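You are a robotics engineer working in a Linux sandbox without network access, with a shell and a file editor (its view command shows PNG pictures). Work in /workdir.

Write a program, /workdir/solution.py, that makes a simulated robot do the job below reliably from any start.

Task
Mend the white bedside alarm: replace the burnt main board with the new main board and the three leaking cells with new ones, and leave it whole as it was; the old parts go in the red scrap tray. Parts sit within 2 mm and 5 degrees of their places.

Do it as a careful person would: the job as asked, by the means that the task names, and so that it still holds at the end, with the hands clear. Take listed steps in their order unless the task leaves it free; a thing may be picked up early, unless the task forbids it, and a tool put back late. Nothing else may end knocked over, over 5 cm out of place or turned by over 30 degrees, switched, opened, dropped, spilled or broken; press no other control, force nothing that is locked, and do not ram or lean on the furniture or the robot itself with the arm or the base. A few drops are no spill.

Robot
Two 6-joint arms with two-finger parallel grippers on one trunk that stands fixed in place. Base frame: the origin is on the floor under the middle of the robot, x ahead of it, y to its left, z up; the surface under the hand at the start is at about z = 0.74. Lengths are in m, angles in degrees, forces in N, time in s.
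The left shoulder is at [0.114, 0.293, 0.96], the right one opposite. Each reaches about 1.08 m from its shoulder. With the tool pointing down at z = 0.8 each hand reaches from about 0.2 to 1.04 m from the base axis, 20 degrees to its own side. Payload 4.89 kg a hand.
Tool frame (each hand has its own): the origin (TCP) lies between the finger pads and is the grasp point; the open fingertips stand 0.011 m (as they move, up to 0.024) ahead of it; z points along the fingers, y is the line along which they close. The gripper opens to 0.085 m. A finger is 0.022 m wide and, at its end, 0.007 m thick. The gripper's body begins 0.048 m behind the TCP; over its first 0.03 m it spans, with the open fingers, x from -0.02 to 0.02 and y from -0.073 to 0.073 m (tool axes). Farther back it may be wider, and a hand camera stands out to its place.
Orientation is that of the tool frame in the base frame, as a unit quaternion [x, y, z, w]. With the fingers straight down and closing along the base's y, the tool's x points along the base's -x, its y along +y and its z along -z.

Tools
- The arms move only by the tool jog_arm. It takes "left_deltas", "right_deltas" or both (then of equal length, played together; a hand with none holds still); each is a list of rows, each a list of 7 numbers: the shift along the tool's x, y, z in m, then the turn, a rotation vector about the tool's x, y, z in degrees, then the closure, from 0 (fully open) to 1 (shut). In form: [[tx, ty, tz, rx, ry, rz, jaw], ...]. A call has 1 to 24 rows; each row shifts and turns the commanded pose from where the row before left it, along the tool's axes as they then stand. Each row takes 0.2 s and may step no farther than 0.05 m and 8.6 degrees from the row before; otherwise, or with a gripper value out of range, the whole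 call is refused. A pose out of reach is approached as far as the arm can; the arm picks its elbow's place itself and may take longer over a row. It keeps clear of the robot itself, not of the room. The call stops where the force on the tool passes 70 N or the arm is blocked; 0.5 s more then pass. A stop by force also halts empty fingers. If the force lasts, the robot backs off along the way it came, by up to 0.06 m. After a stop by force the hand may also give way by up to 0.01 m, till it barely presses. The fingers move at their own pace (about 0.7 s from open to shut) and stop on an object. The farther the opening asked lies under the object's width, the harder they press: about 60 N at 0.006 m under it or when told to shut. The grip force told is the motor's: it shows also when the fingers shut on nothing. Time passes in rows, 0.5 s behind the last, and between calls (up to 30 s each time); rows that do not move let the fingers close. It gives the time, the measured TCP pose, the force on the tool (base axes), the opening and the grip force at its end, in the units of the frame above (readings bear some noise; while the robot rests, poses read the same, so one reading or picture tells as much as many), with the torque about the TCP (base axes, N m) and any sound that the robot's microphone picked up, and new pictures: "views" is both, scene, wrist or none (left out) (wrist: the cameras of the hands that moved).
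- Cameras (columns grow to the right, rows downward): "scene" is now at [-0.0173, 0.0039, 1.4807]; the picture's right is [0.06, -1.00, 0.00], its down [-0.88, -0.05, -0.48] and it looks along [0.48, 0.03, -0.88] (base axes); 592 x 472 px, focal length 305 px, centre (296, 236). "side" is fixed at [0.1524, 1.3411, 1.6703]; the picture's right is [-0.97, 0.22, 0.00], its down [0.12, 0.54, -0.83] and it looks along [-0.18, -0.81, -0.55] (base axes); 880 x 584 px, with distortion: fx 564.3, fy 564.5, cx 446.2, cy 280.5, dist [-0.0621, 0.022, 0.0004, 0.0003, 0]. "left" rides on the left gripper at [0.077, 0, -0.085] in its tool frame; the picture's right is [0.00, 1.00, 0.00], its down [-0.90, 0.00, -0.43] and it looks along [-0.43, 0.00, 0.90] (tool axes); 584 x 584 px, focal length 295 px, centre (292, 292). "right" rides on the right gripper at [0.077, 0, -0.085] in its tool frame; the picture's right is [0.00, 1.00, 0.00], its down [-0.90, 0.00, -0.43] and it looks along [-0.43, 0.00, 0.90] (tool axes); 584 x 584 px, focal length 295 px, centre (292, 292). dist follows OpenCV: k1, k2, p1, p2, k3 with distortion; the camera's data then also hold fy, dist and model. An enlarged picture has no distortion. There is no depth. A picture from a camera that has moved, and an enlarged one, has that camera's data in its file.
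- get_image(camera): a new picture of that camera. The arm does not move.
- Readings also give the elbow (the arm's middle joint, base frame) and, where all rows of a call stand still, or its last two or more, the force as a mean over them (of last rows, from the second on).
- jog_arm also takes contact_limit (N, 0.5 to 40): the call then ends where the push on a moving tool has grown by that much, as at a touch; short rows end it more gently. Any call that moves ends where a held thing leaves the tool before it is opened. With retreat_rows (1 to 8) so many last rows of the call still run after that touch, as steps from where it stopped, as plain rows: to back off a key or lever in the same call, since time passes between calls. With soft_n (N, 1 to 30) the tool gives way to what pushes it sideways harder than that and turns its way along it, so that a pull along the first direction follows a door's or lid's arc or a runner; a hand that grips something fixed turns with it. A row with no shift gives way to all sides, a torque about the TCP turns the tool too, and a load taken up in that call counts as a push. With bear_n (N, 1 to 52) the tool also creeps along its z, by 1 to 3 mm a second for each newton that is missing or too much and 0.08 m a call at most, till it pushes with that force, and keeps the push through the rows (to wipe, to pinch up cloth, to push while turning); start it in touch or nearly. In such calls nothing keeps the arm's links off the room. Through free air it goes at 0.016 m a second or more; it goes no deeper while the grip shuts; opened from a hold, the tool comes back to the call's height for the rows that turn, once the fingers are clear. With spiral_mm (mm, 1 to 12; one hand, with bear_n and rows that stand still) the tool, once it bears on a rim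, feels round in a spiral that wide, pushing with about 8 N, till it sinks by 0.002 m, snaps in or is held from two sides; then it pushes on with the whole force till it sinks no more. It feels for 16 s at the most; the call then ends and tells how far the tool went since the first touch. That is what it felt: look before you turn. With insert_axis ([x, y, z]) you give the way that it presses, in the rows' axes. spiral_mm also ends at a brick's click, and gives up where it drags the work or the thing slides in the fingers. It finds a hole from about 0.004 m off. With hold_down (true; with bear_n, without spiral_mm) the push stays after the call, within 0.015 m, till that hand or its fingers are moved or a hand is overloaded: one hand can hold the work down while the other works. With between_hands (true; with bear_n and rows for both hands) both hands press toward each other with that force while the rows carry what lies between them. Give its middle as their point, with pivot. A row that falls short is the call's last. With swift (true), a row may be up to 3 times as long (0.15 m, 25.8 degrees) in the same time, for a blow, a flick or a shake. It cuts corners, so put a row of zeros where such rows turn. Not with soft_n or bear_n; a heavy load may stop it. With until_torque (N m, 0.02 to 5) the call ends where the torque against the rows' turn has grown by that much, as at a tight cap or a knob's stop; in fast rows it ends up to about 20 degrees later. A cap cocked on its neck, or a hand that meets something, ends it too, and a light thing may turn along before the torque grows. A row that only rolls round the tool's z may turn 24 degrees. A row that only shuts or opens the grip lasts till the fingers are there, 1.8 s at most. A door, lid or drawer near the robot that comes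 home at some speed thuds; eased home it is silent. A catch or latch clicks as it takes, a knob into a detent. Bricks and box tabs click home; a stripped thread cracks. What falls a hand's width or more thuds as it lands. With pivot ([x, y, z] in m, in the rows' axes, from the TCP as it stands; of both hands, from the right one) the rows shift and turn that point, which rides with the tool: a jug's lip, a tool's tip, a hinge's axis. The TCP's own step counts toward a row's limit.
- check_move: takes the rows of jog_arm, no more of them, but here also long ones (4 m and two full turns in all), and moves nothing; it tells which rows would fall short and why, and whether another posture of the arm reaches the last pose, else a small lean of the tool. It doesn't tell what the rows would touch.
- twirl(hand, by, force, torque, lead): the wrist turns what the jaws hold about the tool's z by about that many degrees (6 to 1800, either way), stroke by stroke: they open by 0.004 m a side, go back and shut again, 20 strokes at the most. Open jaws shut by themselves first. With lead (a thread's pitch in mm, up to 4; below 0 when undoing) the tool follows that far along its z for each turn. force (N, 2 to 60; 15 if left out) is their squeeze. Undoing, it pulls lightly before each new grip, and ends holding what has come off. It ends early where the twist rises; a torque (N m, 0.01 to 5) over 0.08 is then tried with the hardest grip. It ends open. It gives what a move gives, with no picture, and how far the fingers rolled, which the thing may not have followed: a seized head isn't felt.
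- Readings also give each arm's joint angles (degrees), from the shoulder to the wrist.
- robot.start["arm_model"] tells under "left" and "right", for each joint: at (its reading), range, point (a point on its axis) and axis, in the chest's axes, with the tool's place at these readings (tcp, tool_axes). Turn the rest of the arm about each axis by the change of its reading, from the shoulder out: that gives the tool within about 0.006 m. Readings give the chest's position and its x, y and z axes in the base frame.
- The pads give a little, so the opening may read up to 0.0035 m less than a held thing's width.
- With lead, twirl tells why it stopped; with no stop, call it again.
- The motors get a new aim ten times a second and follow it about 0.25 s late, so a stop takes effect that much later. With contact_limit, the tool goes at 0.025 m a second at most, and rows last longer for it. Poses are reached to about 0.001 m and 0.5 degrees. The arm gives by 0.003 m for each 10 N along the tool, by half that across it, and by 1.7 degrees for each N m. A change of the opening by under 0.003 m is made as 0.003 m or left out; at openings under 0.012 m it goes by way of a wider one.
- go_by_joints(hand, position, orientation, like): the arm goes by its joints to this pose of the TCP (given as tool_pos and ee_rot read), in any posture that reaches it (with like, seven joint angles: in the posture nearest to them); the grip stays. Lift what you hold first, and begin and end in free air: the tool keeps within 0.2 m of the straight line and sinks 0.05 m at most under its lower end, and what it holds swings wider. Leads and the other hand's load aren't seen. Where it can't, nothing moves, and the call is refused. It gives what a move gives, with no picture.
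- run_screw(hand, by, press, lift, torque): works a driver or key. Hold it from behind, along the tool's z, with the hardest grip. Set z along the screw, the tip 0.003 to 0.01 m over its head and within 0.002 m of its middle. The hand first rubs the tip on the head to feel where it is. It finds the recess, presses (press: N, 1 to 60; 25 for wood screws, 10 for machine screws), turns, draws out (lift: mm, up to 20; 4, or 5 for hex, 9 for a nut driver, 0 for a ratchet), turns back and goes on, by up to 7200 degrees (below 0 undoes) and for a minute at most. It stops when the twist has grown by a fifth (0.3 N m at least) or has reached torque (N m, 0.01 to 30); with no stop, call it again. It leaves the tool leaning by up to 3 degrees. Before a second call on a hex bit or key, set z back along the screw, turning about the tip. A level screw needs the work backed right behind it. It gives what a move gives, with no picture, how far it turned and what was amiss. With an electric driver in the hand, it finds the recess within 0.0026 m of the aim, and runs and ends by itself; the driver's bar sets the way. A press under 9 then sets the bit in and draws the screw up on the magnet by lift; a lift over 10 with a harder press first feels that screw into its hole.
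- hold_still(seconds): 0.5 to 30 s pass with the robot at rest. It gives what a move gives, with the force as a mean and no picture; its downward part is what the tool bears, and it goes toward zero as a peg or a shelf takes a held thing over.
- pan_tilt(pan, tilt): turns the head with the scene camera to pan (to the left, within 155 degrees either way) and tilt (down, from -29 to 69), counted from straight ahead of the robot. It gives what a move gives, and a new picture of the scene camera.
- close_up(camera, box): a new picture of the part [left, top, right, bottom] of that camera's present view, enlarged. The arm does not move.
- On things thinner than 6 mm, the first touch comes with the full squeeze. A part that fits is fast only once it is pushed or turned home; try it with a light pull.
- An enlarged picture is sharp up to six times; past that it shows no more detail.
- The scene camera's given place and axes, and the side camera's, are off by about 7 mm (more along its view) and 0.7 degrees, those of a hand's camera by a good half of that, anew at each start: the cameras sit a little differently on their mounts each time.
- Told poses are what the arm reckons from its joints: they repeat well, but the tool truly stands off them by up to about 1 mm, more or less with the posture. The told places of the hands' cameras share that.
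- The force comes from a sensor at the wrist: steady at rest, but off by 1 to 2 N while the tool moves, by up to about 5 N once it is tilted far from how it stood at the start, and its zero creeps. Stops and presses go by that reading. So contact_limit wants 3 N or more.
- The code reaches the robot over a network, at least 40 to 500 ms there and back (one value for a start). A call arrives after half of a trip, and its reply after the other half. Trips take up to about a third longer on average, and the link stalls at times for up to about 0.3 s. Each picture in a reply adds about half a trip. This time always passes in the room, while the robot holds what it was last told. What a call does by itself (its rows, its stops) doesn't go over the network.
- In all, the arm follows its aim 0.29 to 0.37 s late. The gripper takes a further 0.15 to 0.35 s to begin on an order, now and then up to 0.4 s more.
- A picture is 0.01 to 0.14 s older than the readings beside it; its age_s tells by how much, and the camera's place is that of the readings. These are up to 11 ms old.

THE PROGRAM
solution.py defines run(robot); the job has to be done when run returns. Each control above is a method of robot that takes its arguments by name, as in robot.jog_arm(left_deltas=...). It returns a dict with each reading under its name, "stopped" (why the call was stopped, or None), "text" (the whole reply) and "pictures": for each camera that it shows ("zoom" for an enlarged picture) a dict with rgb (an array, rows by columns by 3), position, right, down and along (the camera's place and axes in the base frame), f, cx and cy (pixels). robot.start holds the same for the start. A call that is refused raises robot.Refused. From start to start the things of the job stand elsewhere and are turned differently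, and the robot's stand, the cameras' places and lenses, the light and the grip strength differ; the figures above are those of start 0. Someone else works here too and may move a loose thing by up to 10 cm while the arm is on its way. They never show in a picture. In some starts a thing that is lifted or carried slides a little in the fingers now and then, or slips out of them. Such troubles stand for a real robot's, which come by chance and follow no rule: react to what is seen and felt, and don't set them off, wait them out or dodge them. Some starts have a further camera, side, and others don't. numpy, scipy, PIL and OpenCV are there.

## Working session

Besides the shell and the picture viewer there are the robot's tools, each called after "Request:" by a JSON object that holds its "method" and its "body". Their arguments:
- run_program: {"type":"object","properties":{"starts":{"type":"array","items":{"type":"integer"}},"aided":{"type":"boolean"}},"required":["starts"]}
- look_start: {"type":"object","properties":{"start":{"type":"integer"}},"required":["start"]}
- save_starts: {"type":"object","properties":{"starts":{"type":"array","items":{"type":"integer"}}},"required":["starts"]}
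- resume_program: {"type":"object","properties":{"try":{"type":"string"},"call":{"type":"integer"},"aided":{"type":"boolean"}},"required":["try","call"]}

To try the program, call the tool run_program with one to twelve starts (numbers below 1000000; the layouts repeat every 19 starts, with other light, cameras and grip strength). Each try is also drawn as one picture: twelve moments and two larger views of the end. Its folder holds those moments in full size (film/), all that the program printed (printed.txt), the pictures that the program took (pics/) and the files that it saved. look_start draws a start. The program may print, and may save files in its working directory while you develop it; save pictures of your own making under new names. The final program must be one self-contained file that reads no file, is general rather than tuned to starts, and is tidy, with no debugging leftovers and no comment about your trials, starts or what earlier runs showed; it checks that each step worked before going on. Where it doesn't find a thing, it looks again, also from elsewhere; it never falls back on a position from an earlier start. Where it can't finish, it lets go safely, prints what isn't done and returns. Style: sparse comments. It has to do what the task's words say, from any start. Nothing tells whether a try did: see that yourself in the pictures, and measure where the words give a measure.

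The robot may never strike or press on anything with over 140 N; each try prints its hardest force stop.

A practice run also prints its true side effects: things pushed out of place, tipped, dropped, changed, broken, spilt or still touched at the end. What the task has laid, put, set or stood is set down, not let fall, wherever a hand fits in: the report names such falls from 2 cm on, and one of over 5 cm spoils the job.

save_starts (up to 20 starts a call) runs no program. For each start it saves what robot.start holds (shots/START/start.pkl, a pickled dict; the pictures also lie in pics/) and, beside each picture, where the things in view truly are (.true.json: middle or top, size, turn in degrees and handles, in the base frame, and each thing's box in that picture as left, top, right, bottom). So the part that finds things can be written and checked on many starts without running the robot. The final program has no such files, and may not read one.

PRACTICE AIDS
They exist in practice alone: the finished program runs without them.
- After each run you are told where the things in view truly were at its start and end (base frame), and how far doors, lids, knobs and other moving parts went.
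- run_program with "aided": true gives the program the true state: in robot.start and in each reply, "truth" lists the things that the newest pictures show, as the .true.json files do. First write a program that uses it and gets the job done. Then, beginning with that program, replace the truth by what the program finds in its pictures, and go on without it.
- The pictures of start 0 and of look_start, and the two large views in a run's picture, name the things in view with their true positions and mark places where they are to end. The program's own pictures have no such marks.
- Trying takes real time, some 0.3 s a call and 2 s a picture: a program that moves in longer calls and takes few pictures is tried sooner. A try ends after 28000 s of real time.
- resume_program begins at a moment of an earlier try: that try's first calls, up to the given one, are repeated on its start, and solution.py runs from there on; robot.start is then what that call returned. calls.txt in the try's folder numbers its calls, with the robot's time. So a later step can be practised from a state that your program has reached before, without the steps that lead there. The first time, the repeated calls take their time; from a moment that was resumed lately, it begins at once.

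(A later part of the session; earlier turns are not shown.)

```bash
cd /workdir; wc -l src/*.py; cat src/a_vision.py
```

```text
  443 src/a_vision.py
  248 src/b_robot.py
  781 src/c_job.py
 1472 total
"""Mends the bedside alarm: new main board, new cells, old parts into the scrap tray.

The left hand holds the clock, the right hand does the work. Every part is measured by
fitting its edges to a hand-camera picture just before it is gripped or put in.
Lengths are in metres and angles in degrees; poses are 4 x 4 matrices in the base frame.
"""
import copy
import itertools
from functools import partial

import cv2
import numpy as np
from numpy.linalg import inv, norm
from scipy.spatial.transform import Rotation


# Geometry

def frame(x=0.0, y=0.0, z=0.0, yaw=0.0, pitch=0.0, roll=0.0):
    pose = np.eye(4)
    pose[:3, :3] = Rotation.from_euler('ZYX', [yaw, pitch, roll], degrees=True).as_matrix()
    pose[:3, 3] = x, y, z
    return pose


def nudge(step):
    """Pose of a shift and a rotation vector in radians."""
    pose = np.eye(4)
    pose[:3, :3] = cv2.Rodrigues(np.array(step[3:], float))[0]
    pose[:3, 3] = step[:3]
    return pose


def apply(pose, points):
    return np.asarray(points, float) @ pose[:3, :3].T + pose[:3, 3]


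def wrap(angle):
    return (angle + 180) % 360 - 180


def heading(pose):
    return np.degrees(np.arctan2(pose[1, 0], pose[0, 0]))


def apart(a, b):
    """Distance and angle between two poses."""
    turn = Rotation.from_matrix(a[:3, :3].T @ b[:3, :3]).magnitude()
    return norm(a[:3, 3] - b[:3, 3]), np.degrees(turn)


def raised(pose, by):
    return frame(z=by) @ pose


def at_height(pose, z):
    return raised(pose, z - pose[2, 3])


def levelled(pose):
    return frame(*pose[:3, 3], heading(pose))


def inside(pose, box, points, margin=0.0):
    """Which points lie over or under a box."""
    local = apply(inv(levelled(pose)), points)[..., :2]
    return np.all((local > box[0, :2] - margin) & (local < box[1, :2] + margin), -1)


def lattice(xs, ys, zs=(0.0,)):
    return np.array(list(itertools.product(xs, ys, zs)), float)


def patch(x0, x1, y0, y1, z=0.0, step=0.005):
    return lattice(np.linspace(x0, x1, int((x1 - x0) / step) + 2),
                   np.linspace(y0, y1, int((y1 - y0) / step) + 2), [z])


# Shapes. An edge sample is a row of point, tangent and the side it is seen from.

def edge(a, b, seen_from=(0, 0, 1), step=0.004):
    a, b = np.array(a, float), np.array(b, float)
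    count = max(1, int(norm(b - a) / step))
    points = a + np.outer((np.arange(count) + 0.5) / count, b - a)
    return np.hstack([points, np.tile([*(b - a) / norm(b - a), *seen_from], (count, 1))])


def rectangle(length, width, z, x=0.0, y=0.0, corner=0.001, walls=False, step=0.004):
    """Edges of a level rectangle; with walls, each is seen only from outside its wall."""
    a, b, sides = length / 2, width / 2, []
    for s in (-1, 1):
        sides.append(edge((x - a + corner, y + s * b, z), (x + a - corner, y + s * b, z),
                          (0, s, 0) if walls else (0, 0, 1), step))
        sides.append(edge((x + s * a, y - b + corner, z), (x + s * a, y + b - corner, z),
                          (s, 0, 0) if walls else (0, 0, 1), step))
    return np.vstack(sides)


def placed(pose, samples):
    turn = pose[:3, :3].T
    return np.hstack([apply(pose, samples[:, :3]), samples[:, 3:6] @ turn, samples[:, 6:] @ turn])


def border(length, width, z, step=0.01):
    return rectangle(length, width, z, step=step)[:, :3]


class Shape:
    """A part's edges and colours in its own frame, whose origin is under its middle."""

    def __init__(self, size, edges, colours):
        self.box = np.array([[-0.5, -0.5, 0], [0.5, 0.5, 1]]) * size
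        self.samples = np.vstack(edges)
        self.colours = colours

    def edges(self, eye):
        sight = eye - self.samples[:, :3]
        facing = np.sum(sight * self.samples[:, 6:], 1) / norm(sight, axis=1)
        return self.samples[facing > 0.08]


class Cylinder:
    """A cell, with the origin in its middle and x pointing to its minus end."""

    RADIUS, MINUS, BAND, PLUS = 0.00525, 0.0211, -0.0102, -0.0213

    def __init__(self, colours):
        self.box = np.array([[-1], [1]]) * [0.02225, self.RADIUS, self.RADIUS]
        self.colours = colours

    def edges(self, eye):
        middle = np.arctan2(eye[2], eye[1])
        half = np.arccos(min(1.0, self.RADIUS / norm(eye[1:])))
        out = []
        for angle in (middle - half, middle + half):
            y, z = self.RADIUS * np.cos(angle), self.RADIUS * np.sin(angle)
            out.append(edge((self.PLUS + 0.001, y, z), (self.MINUS - 0.001, y, z), step=0.0025))
        for x, count in ((self.MINUS, 5), (self.BAND, 7), (self.PLUS, 3)):
            for angle in middle + np.linspace(-0.6, 0.6, count):
                c, s = np.cos(angle), np.sin(angle)
                out.append([[x, self.RADIUS * c, self.RADIUS * s, 0, -s, c, 0, c, s]])
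        return np.vstack(out)


# The clock lies on its face; its x runs from the grille to the far end, its y to the snooze bar.
SHELL_SEAT = frame(z=0.010)
LID_SEAT = frame(0.014, 0, 0.026)
BOARD_SEAT = frame(-0.0224, 0, 0.011)
CELL_SEATS = [frame(x, -0.0005, 0.033, yaw=-90) for x in (0.038, 0.014, -0.010)]
MAT_THICKNESS = 0.011

SHELL_EDGES = np.vstack(
    [rectangle(0.15, 0.07, 0.016)]
    + [edge((x, -0.014, 0.016), (x, 0.014, 0.016), step=0.009)
       for slot in range(6) for x in -0.06125 + 0.00436 * slot + np.array([-0.001, 0.001])])
MARK_EDGES = np.vstack(
    [edge((x - 0.003, y, 0.016), (x + 0.003, y, 0.016), step=0.003)
     for x in (0.038, 0.014, -0.010) for y in (-0.00985, -0.00855)])
LID_EDGES = np.vstack([rectangle(0.075, 0.055, 0.015), rectangle(0.075, 0.055, 0, walls=True)])
CASE_FOOT = rectangle(0.15, 0.07, 0, walls=True, step=0.008)
BOARD_EDGES = np.vstack([rectangle(0.046, 0.034, 0.0016, corner=0.002, step=0.0025),
                         rectangle(0.022, 0.004, 0.004, y=-0.013, step=0.003)])
BOARD_PATCH = border(0.040, 0.028, 0.0016, 0.005)


def housing(z):
    return [('plain', border(0.142, 0.062, z)), ('ground', border(0.17, 0.09, 0))]


CLOSED_CLOCK = Shape((0.15, 0.07, 0.041), [placed(SHELL_SEAT, SHELL_EDGES), CASE_FOOT,
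                                           placed(LID_SEAT, LID_EDGES)], housing(0.026))
OPEN_BAY = Shape((0.15, 0.07, 0.038), [placed(SHELL_SEAT, SHELL_EDGES), CASE_FOOT], housing(0.026))
CASE = Shape((0.15, 0.07, 0.016),
             [rectangle(0.1503, 0.0702, 0.014), rectangle(0.147, 0.0669, 0.014, step=0.008),
              rectangle(0.124, 0.0498, 0.0056), edge((-0.027, 0.039, 0.010), (0.027, 0.039, 0.010))],
             housing(0.014))
SHELL = Shape((0.15, 0.07, 0.016), [SHELL_EDGES, MARK_EDGES], housing(0.016))
LID = Shape((0.075, 0.055, 0.015), [LID_EDGES],
            [('plain', border(0.065, 0.045, 0.015)), ('ground', border(0.095, 0.075, 0))])
NEW_BOARD = Shape((0.046, 0.034, 0.010), [BOARD_EDGES], [('green', BOARD_PATCH)])
OLD_BOARD = Shape((0.046, 0.034, 0.010), [BOARD_EDGES], [('dull', BOARD_PATCH)])
NEW_CELL = Cylinder([('blue', patch(-0.008, 0.019, -0.003, 0.003, 0, 0.004)),
                     ('pale', patch(-0.019, -0.014, -0.002, 0.002, 0, 0.002))])
OLD_CELL = Cylinder([('warm', patch(-0.008, -0.003, -0.002, 0.002, 0.004, 0.002)),
                     ('dull', patch(-0.02, -0.012, -0.003, 0.003, 0.004, 0.002))])
TRAY = Shape((0.17, 0.12, 0.026), [rectangle(0.17, 0.12, 0.024, corner=0.012, step=0.008)],
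             [('red', border(0.16, 0.11, 0.024)), ('ground', border(0.19, 0.14, 0.024))])
MAT = Shape((0.64, 0.32, 0), [rectangle(0.638, 0.318, 0, step=0.02)],
            [('mat', border(0.62, 0.30, 0, 0.03)), ('plain', border(0.66, 0.34, 0, 0.03))])


# Pictures

MAT_TINT = np.array([-0.31, 0.14])
CONTRAST = np.array([[1 / 3, 1 / 3, 1 / 3], [1, 0, -1], [-0.5, 1, -0.5]], np.float32).T


def tint(rgb):
    """Red and blue against green, in logarithms."""
    logs = np.log(rgb + 8)
    return logs[..., [0, 2]] - logs[..., 1:2]


def colour_shares(tints):
    """How far each pixel is of each colour, from 0 to 1."""
    def ramp(value, low, high):
        return np.clip((value - low) / (high - low), 0, 1)

    r, b = tints[..., 0], tints[..., 1]
    blue = ramp(b, 0.28, 0.48) * ramp(-r, -0.2, 0)
    green = ramp(-r, 0.02, 0.15) * ramp(-b, 0.05, 0.2)
    red = ramp(r, 0.25, 0.45)
    cool = ramp(b - r, 0.18, 0.34)
    return {'blue': blue, 'green': green, 'red': red,
            'mat': cool * (1 - blue) * (1 - green),
            'plain': (1 - cool) * (1 - red) * (1 - green),
            'pale': 1 - cool,
            'ground': (1 - red) * (0.7 + 0.3 * cool),
            'dull': (1 - cool) * (1 - red),
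            'warm': ramp(r - b, 0.2, 0.45)}


class View:
    """A picture with its camera's pose and the boxes that may hide things in it."""

    def __init__(self, picture, blinds=()):
        self.pose = np.eye(4)
        axes = np.array([picture['right'], picture['down'], picture['along']]).T
        self.pose[:3, :3] = Rotation.from_matrix(axes).as_matrix()
        self.pose[:3, 3] = picture['position']
        self.f = picture['f']
        self.centre = np.array([picture['cx'], picture['cy']]) - 0.5
        self.rgb = cv2.GaussianBlur(picture['rgb'].astype(np.float32), (0, 0), 0.9)
        self.blinds = list(blinds)
        tints = tint(self.rgb[::6, ::6]).reshape(-1, 2)
        on_mat = np.abs(tints[:, 1] - tints[:, 0] - 0.52) < 0.3
        self.cast = np.median(tints[on_mat], 0) - MAT_TINT if on_mat.mean() > 0.08 else np.zeros(2)

    def remounted(self, mount):
        other = copy.copy(self)
        other.pose = self.pose @ mount
        return other

    def without(self, blinds):
        other = copy.copy(self)
        other.blinds = self.blinds + blinds
        return other

    def pixels(self, points, mount=np.eye(4)):
        local = apply(inv(self.pose @ mount), points)
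        scale = self.f / np.maximum(local[..., 2], 1e-3)
        return self.centre + local[..., :2] * scale[..., None], scale

    def shows(self, points):
        pixels = self.pixels(points)[0]
        shown = np.all((pixels > 2) & (pixels < np.array(self.rgb.shape[1::-1]) - 3), -1)
        for pose, (low, high) in self.blinds:
            into = inv(pose)
            eye = apply(into, self.pose[:3, 3])
            ray = apply(into, points) - eye + 1e-9
            a, b = (low - eye) / ray, (high - eye) / ray
            enter, leave = np.minimum(a, b).max(-1), np.maximum(a, b).min(-1)
            shown &= (enter > leave) | (enter > 1) | (leave < 0)
        return shown

    def window(self, points):
        """The part of the picture that holds these points, as left, top, right, bottom."""
        pixels, size = self.pixels(points)[0], np.array(self.rgb.shape[1::-1])
        low = np.clip(pixels.min(0), 0, size - 50)
        return [int(v) for v in (*low, *np.clip(pixels.max(0), low + 50, size))]

    def sample(self, pixels, blur=0.0):
        rgb = cv2.GaussianBlur(self.rgb, (0, 0), blur) if blur > 0.7 else self.rgb
        return cv2.remap(rgb, pixels.astype(np.float32), None, cv2.INTER_LINEAR,
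                         borderMode=cv2.BORDER_REPLICATE)


def find_edges(view, samples, reach):
    """For each sample: the nearby image edge as a pixel and a normal, and its strength."""
    pixels, scale = view.pixels(samples[:, :3])
    along = view.pixels(samples[:, :3] + 0.0012 * samples[:, 3:6])[0] - pixels
    normal = along[:, ::-1] * [1, -1] / (norm(along, axis=1)[:, None] + 1e-9)
    span = max(2, int(np.ceil(reach * np.median(scale))))
    offsets = np.arange(-span - 2, span + 3)
    line = pixels[:, None] + offsets[:, None] * normal[:, None]
    profile = np.mean([view.sample(line + t * along[:, None]) for t in np.linspace(-1, 1, 5)], 0)
    slope = norm((profile[:, 2:] - profile[:, :-2]) @ CONTRAST, axis=2)
    slope /= profile.mean((1, 2))[:, None] + 15
    before, middle, after = slope[:, :-2], slope[:, 1:-1], slope[:, 2:]
    peaks = np.where((middle >= before) & (middle > after), middle, 0)
    best = np.argmax(np.sqrt(peaks) * np.exp(-(offsets[2:-2] / span) ** 2), 1)
    pick = np.arange(len(best)), best
    bend = np.maximum(2 * middle[pick] - before[pick] - after[pick], 1e-6)
    shift = best - span + np.clip(0.5 * (after[pick] - before[pick]) / bend, -0.5, 0.5)
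    return pixels + shift[:, None] * normal, normal, peaks[pick]


def spread(x=0.0, y=0.0, z=0.0, roll=0.0, pitch=0.0, yaw=0.0):
    return np.array([x, y, z, *np.radians([roll, pitch, yaw])])


LEVEL = spread(x=0.02, y=0.02, yaw=10)


def fit(shape, views, pose, free=LEVEL, free_mount=spread(), reach=0.003):
    """Fits a shape to pictures. Gives its pose, the share of its visible edges that were
    found (those along it count as much as those across), and the correction of the mount."""
    sigma = np.concatenate([free, free_mount])
    loose = np.flatnonzero(sigma)
    state, share = np.zeros(12), 0.0
    for window in np.geomspace(reach, 0.0008, 6):
        now, mount = pose @ nudge(state[:6]), nudge(state[6:])
        found = []
        for view in views:
            seen = view.remounted(mount)
            samples = shape.edges(apply(inv(now), seen.pose[:3, 3]))
            samples = samples[seen.shows(apply(now, samples[:, :3]))]
            if len(samples) >= 8:
                found.append((view, samples, *find_edges(seen, placed(now, samples), window)))
        if not found:
            return pose, 0.0, np.eye(4)

        def misses(values):
            part, camera, out = pose @ nudge(values[:6]), nudge(values[6:]), []
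            for view, samples, target, normal, _ in found:
                pixels, scale = view.pixels(apply(part, samples[:, :3]), camera)
                out.append(np.sum((pixels - target) * normal, 1) / scale)
            return np.concatenate(out)

        trust = np.clip(np.concatenate([f[4] for f in found]) / 0.06, 0, 1) ** 2
        miss = misses(state)
        slopes = np.array([(misses(state + 1e-5 * np.eye(12)[i]) - miss) / 1e-5 for i in loose]).T
        step = np.zeros(len(loose))
        for scale in (window / 2, window / 3, window / 4, window / 4):
            weight = trust / (1 + ((miss + slopes @ step) / scale) ** 2) ** 2 / 0.0003 ** 2
            prior = sigma[loose] ** -2
            step = -np.linalg.solve(slopes.T * weight @ slopes + np.diag(prior),
                                    slopes.T * weight @ miss + prior * state[loose])
        state[loose] += step
        hits = (np.abs(miss + slopes @ step) < 0.0005) & (trust > 0.3)
        along = np.concatenate([np.abs(f[1][:, 3]) > 0.5 for f in found])
        share = np.mean([hits[group].sum() / max(group.sum(), 6) for group in (along, ~along)])
    return pose @ nudge(state[:6]), share, nudge(state[6:])


def best_fit(shape, views, guesses, *free, **options):
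    """The pose and share of the best fit from several guesses; the first wins a tie."""
    return max((fit(shape, views, guess, *free, **options)[:2] for guess in guesses), key=lambda f: f[1])


def fit_in_fingers(shape, view, pose):
    """Fits a held part's height in the fingers; gives how far it has sunk and the share found."""
    samples = shape.edges(apply(inv(pose), view.pose[:3, 3]))
    samples = samples[view.shows(apply(pose, samples[:, :3]))]
    shown = Shape((0, 0, 0), [samples], ())
    fits = [fit(shown, [view], raised(pose, z), spread(z=0.005), reach=0.0012) for z in np.arange(-4, 2) * 0.002]
    best, share, _ = max(fits, key=lambda f: np.sqrt(find_edges(view, placed(f[0], samples), 0.0002)[2]).sum())
    return pose[2, 3] - best[2, 3], share


class Plan:
    """The pictures redrawn from straight above, for one height."""

    def __init__(self, views, xs, ys, z):
        points = np.dstack([*np.meshgrid(xs, ys, indexing='ij'), np.full((len(xs), len(ys)), z)])
        self.known = np.zeros(points.shape[:2], bool)
        rgb = np.zeros(points.shape, np.float32)
        tints = np.zeros((*self.known.shape, 2), np.float32)
        for view in views:
            pixels, scale = view.pixels(points)
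            fresh = view.shows(points) & ~self.known
            if fresh.any():
                rgb[fresh] = view.sample(pixels, 0.4 * (xs[1] - xs[0]) * np.median(scale[fresh]))[fresh]
                tints[fresh] = tint(rgb[fresh]) - view.cast
                self.known |= fresh
        self.colours = colour_shares(tints)
        self.grey = rgb.mean(2).astype(np.uint8)
        dx, dy = np.gradient(rgb @ CONTRAST, axis=(0, 1))
        power = np.sum(dx * dx + dy * dy, 2) + (0.04 * (rgb.mean(2) + 15)) ** 2
        self.grain = np.sum(dx * dx - dy * dy, 2) / power, np.sum(2 * dx * dy, 2) / power
        self.known = cv2.erode(self.known.astype(np.uint8), np.ones((3, 3))) > 0
        self.layers = {}

    def obstacles(self):
        """Where the mat is covered, or darker than around, with a margin of two cells."""
        dark = self.grey + 8.0 < 0.75 * (cv2.medianBlur(self.grey, 15) + 8.0)
        return cv2.dilate((dark | (self.layer('mat') < 0.5)).astype(np.uint8), np.ones((5, 5))) > 0

    def layer(self, key):
        """Evidence for a colour, or for edges whose normal lies at key * 10 degrees."""
        if key not in self.layers:
            if isinstance(key, str):
                values = self.colours[key]
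            else:
                angle = np.radians(20 * key)
                values = np.maximum(self.grain[0] * np.cos(angle) + self.grain[1] * np.sin(angle), 0)
            self.layers[key] = np.where(self.known, values, 0.4).astype(np.float32)
        return self.layers[key]


def search(shape, views, guess, radius, turn=180):
    """The best level pose of a shape within a radius and a turn of a guess, and its score."""
    extent = norm(shape.box[1, :2])
    cell = np.clip(radius / 60, 0.0008, max(0.0016, extent / 40))
    pad, half = int(1.5 * extent / cell) + 3, int(radius / cell)
    ticks = np.arange(-half - pad, half + pad + 1) * cell
    xs, ys, side = guess[0, 3] + ticks, guess[1, 3] + ticks, 2 * half + 1
    plans = {}

    def evidence(points, keys):
        total = np.zeros((side, side), np.float32)
        for (x, y, z), key in zip(points, keys):
            level = round(z / 0.002)
            if level not in plans:
                plans[level] = Plan(views, xs, ys, guess[2, 3] + 0.002 * level)
            i, j = pad + round(x / cell), pad + round(y / cell)
            total += plans[level].layer(key)[i:i + side, j:j + side]
        return total / len(points)

    samples = shape.edges(np.array([0, 0, 10.0]))
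    samples = samples[np.linspace(0, len(samples) - 1, min(90, len(samples))).astype(int)]
    step = np.degrees(1.5 * cell / extent)
    best = 0.0, guess
    for yaw in heading(guess) + np.linspace(-turn, turn, 2 * int(turn / step) + 3):
        turned = placed(frame(yaw=yaw), samples)
        normals = np.degrees(np.arctan2(turned[:, 3], -turned[:, 4]))
        score = evidence(turned[:, :3], np.round(normals / 10).astype(int) % 18)
        for name, points in shape.colours:
            score *= evidence(apply(frame(yaw=yaw), points), [name] * len(points))
        i, j = np.unravel_index(np.argmax(score), score.shape)
        if score[i, j] > best[0]:
            best = score[i, j], frame(xs[pad + i], ys[pad + j], guess[2, 3], yaw)
    return best[1], best[0]


def shows_plus_signs(views, pose):
    """Whether a new cell at this pose has its red crosses on a white band at its plus end."""
    band = np.array([[x, Cylinder.RADIUS * np.sin(a), Cylinder.RADIUS * np.cos(a)]
                     for x in np.linspace(-0.0195, -0.012, 12) for a in np.linspace(-0.8, 0.8, 14)])
    tints = np.vstack([tint(view.sample(view.pixels(apply(pose, band))[0][None])[0]) - view.cast
                       for view in views])
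    redness = tints[:, 0] - np.maximum(tints[:, 1], 0)
    return np.percentile(redness, 95) > 0.25 > np.percentile(redness, 25)
```

```bash
cd /workdir && cat src/b_robot.py
```

```text
# The robot

class Trouble(Exception):
    """A step did not work out."""


class Slipped(Trouble):
    """The held part has left the fingers."""

    def __init__(self, hand, part):
        super().__init__(f'the {part.name} slipped')
        self.hand, self.part = hand, part


WIDE = 0.0855
GIVE = 0.00042
RESOLUTION = 0.001
POINTING_DOWN = frame(roll=180)
STAND_STILL = [[0] * 6] * 2


def fingertip(width):
    """How far the fingertips stand ahead of the TCP at this opening."""
    swing = np.sin(np.radians(-5.4)) + width / 0.1143
    return 0.011 + 0.05715 * (np.sqrt(1 - swing ** 2) - np.cos(np.radians(40.6)))


def grip_at(x, y, z, width, yaw=0.0, lean=0.0, along=0.0):
    """Tool pose that puts a point of the fingertips' line, this far along it, at x, y, z."""
    return frame(x, y, z, yaw, lean) @ POINTING_DOWN @ frame(-along, 0, -fingertip(width))


class Link:
    """The robot with its latest readings and the sounds heard."""

    def __init__(self, robot):
        self.robot, self.last, self.heard = robot, robot.start, ''

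    def call(self, tool, **arguments):
        try:
            reply = getattr(self.robot, tool)(**arguments)
        except self.robot.Refused as refusal:
            raise Trouble(f'{tool} was refused: {refusal}')
        if 'left_tool_pos' in reply:
            self.last = reply
        self.heard += ' '.join(line for line in reply['text'].splitlines() if 'heard' in line)
        return reply

    def close_up(self, camera, box):
        return self.call('close_up', camera=camera, box=box)['pictures']['zoom']


class Arm:
    """Joint angles for a tool pose, from the robot's arm model."""

    ELBOW, ROLL = (25, 156.5), 170

    def __init__(self, start, name):
        model, joints = start['arm_model'][name], [0, 1, 3, 4, 5, 6]
        chest = np.eye(4)
        chest[:3, :3], chest[:3, 3] = np.transpose(start['chest axes']), start['chest position']
        self.home = np.radians(model['at'])[joints]
        self.points = apply(chest, model['point'])[joints]
        self.axes = (model['axis'] @ chest[:3, :3].T)[joints]
        self.tool = np.eye(4)
        self.tool[:3, :3], self.tool[:3, 3] = np.transpose(model['tool_axes']), model['tcp']
        self.tool = chest @ self.tool
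        self.sense = np.sign(self.axes[5] @ self.tool[:3, 2])

    def solve(self, goal):
        """The joint angles that come nearest to a pose, and whether they get there."""
        angles = self.home.copy()
        angles[5] -= self.sense * np.radians(wrap(heading(goal) - heading(self.tool)))
        for _ in range(40):
            chain, points, axes = np.eye(4), [], []
            for point, axis, turn in zip(self.points, self.axes, angles - self.home):
                points.append(apply(chain, point))
                axes.append(chain[:3, :3] @ axis)
                chain = chain @ nudge([*point, *axis * turn]) @ nudge([*-point, 0, 0, 0])
            tool = chain @ self.tool
            twist = cv2.Rodrigues(goal[:3, :3] @ tool[:3, :3].T)[0].ravel()
            error = np.concatenate([goal[:3, 3] - tool[:3, 3], 0.3 * twist])
            if norm(error) < 0.001:
                break
            slopes = np.hstack([np.cross(axes, tool[:3, 3] - points), 0.3 * np.array(axes)]).T
            step = np.linalg.solve(slopes.T @ slopes + 1e-4 * np.eye(6), slopes.T @ error)
            angles += step * min(1, 0.35 / np.abs(step).max())
        return wrap(np.degrees(angles)), norm(error) < 0.001

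    def reaches(self, goal, margin=0):
        """Whether the elbow is neither stretched nor folded up at this pose."""
        angles, there = self.solve(goal)
        return there and self.ELBOW[0] + margin < angles[2] < self.ELBOW[1] - margin

    def roll(self, goal):
        """How far the wrist is turned from its middle, counted like the heading."""
        return -self.sense * self.solve(goal)[0][5]

    def within_roll(self, goal):
        roll = self.roll(goal)
        return goal @ frame(yaw=roll - np.clip(roll, -self.ROLL, self.ROLL))

    def within_reach(self, goal):
        """The pose, shifted toward the middle of the arm's range as far as is needed."""
        out = goal[:2, 3] - self.points[0, :2]
        step = frame(*out / norm(out) * (0.01 if norm(out) < 0.65 else -0.01))
        for _ in range(30):
            if self.reaches(goal, -2):
                break
            goal = step @ goal
        return goal


class Hand:
    def __init__(self, link, name, rest):
        self.link, self.name, self.rest = link, name, rest
        self.arm = Arm(link.robot.start, name)
        self.opening = WIDE
        self.bias = 0.0
        self.part = self.held = None
        self.lens = View(link.robot.start['pictures'][name])
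        self.camera, self.mount = inv(self.pose) @ self.lens.pose, np.eye(4)

    def reading(self, what):
        return self.link.last[f'{self.name}_{what}']

    @property
    def pose(self):
        pose = frame(*self.reading('tool_pos'))
        pose[:3, :3] = Rotation.from_quat(self.reading('ee_rot')).as_matrix()
        return raised(pose, self.bias)

    @property
    def width(self):
        return self.reading('gripper_width')

    @property
    def push(self):
        return self.reading('force')[2]

    def blinds(self):
        """Boxes around the gripper and what it holds."""
        inner, tip = self.width / 2, fingertip(self.width)
        boxes = [[(-0.039, -0.039, -0.2), (0.039, 0.039, -0.0655)],
                 [(-0.012, -0.039, -0.1), (0.012, 0.039, -0.05)]]
        for side in (-1, 1):
            boxes += [[(-0.012, side * inner, tip - 0.04), (0.012, side * (inner + 0.009), tip)],
                      [(-0.015, side * (inner + 0.005), -0.03), (0.015, side * (inner + 0.022), tip - 0.015)],
                      [(-0.021, side * (inner + 0.002), -0.1), (0.021, side * 0.077, tip - 0.04)]]
        blinds = [(self.pose, np.array(box)) for box in boxes]
        return blinds + ([(self.pose @ self.held, 1.03 * self.part.shape.box)] if self.part else [])

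    def photo(self, points=None):
        """A picture of the hand's camera, enlarged to these points if there are any."""
        if points is None:
            picture = self.link.call('get_image', camera=self.name)['pictures'][self.name]
        else:
            self.lens.pose = self.pose @ self.camera @ self.mount
            picture = self.link.close_up(self.name, self.lens.window(points))
        view = View(picture, self.blinds())
        view.pose = raised(view.pose, self.bias) @ self.mount
        return view

    def jog(self, rows, **options):
        jaw = float(np.clip(1 - self.opening / WIDE, 0, 1))
        rows = [[*map(float, row), jaw] for row in rows]
        stopped = self.link.call('jog_arm', **{self.name + '_deltas': rows}, **options)['stopped']
        if stopped and 'left the tool' in stopped:
            self.link.call('hold_still', seconds=0.6)
            stopped = None
        if self.part and self.width < self.part.width - 0.005:
            self.part.pose = self.pose @ self.held
            part, self.part = self.part, None
            raise Slipped(self, part)
        return stopped

    def rows(self, start, goal, step):
        """Rows along the straight line, turning the way that the wrist has room for."""
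        spin = wrap(heading(goal) - heading(start))
        spin += 360 * round((self.arm.roll(goal) - self.arm.roll(start) - spin) / 360)
        rest = Rotation.from_matrix((inv(start) @ frame(yaw=-spin) @ goal)[:3, :3]).as_rotvec()
        shift = goal[:3, 3] - start[:3, 3]
        count = int(max(norm(shift) / step, (abs(spin) + np.degrees(norm(rest))) / 8)) + 1
        rows, before = [], start
        for t in np.arange(1, count + 1) / count:
            pose = frame(yaw=t * spin) @ start @ nudge([0, 0, 0, *t * rest])
            pose[:3, 3] = start[:3, 3] + t * shift
            row, before = inv(before) @ pose, pose
            rows.append([*row[:3, 3], *Rotation.from_matrix(row[:3, :3]).as_rotvec(degrees=True)])
        return rows

    def play(self, goal, step, **options):
        rows = self.rows(self.pose, goal, step) + STAND_STILL
        for first in range(0, len(rows), 24):
            stopped = self.jog(rows[first:first + 24], **options)
            if stopped:
                return stopped
        return None

    def move(self, goal, step=0.04):
        """Moves through free air until the hand is there."""
        for _ in range(4):
            distance, angle = apart(self.pose, goal)
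            if distance < 0.003 and angle < 1.2:
                return
            stopped = self.play(goal, step)
            if stopped:
                raise Trouble(f'the {self.name} hand was stopped: {stopped}')
        raise Trouble(f'the {self.name} hand fell short')

    def settle(self, goal):
        """Takes out the last small error, in whole steps of the arm's resolution."""
        for _ in range(3):
            error = (goal - self.pose)[:3, 3] / RESOLUTION
            shift = RESOLUTION * np.round(error) * (np.abs(error) > 0.6)
            turn = Rotation.from_matrix((inv(self.pose) @ goal)[:3, :3]).as_rotvec(degrees=True)
            turn *= np.abs(turn) > 0.45
            if not shift.any() and not turn.any():
                return
            self.jog([[*shift @ self.pose[:3, :3], *turn]] + STAND_STILL)

    def lower(self, goal, force=4.0):
        """Goes gently to a pose; gives the height that is left if it touches before."""
        touched = self.play(goal, 0.004, contact_limit=force)
        gap = self.pose[2, 3] - goal[2, 3]
        return max(0.0, gap) if touched or gap > 0.003 else 0.0

    def shift(self, up):
        """Shifts the aim up or down, whatever the load, and waits for a steady force."""
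        self.jog([[*self.pose[2, :3] * up, 0, 0, 0]] + STAND_STILL)

    def unload(self, zero):
        for _ in range(4):
            if abs(self.push - zero) < 2.5:
                return
            self.shift(np.clip(GIVE * (self.push - zero), -0.02, 0.02))

    def set_opening(self, width):
        if width != self.opening:
            self.opening = width
            self.jog([[0] * 6])

    def squeeze(self, width):
        """Shuts the fingers hard on something this wide; tells whether it is there."""
        self.set_opening(max(0.0, width - 0.011))
        return width - 0.0037 < self.width < width + 0.002
```

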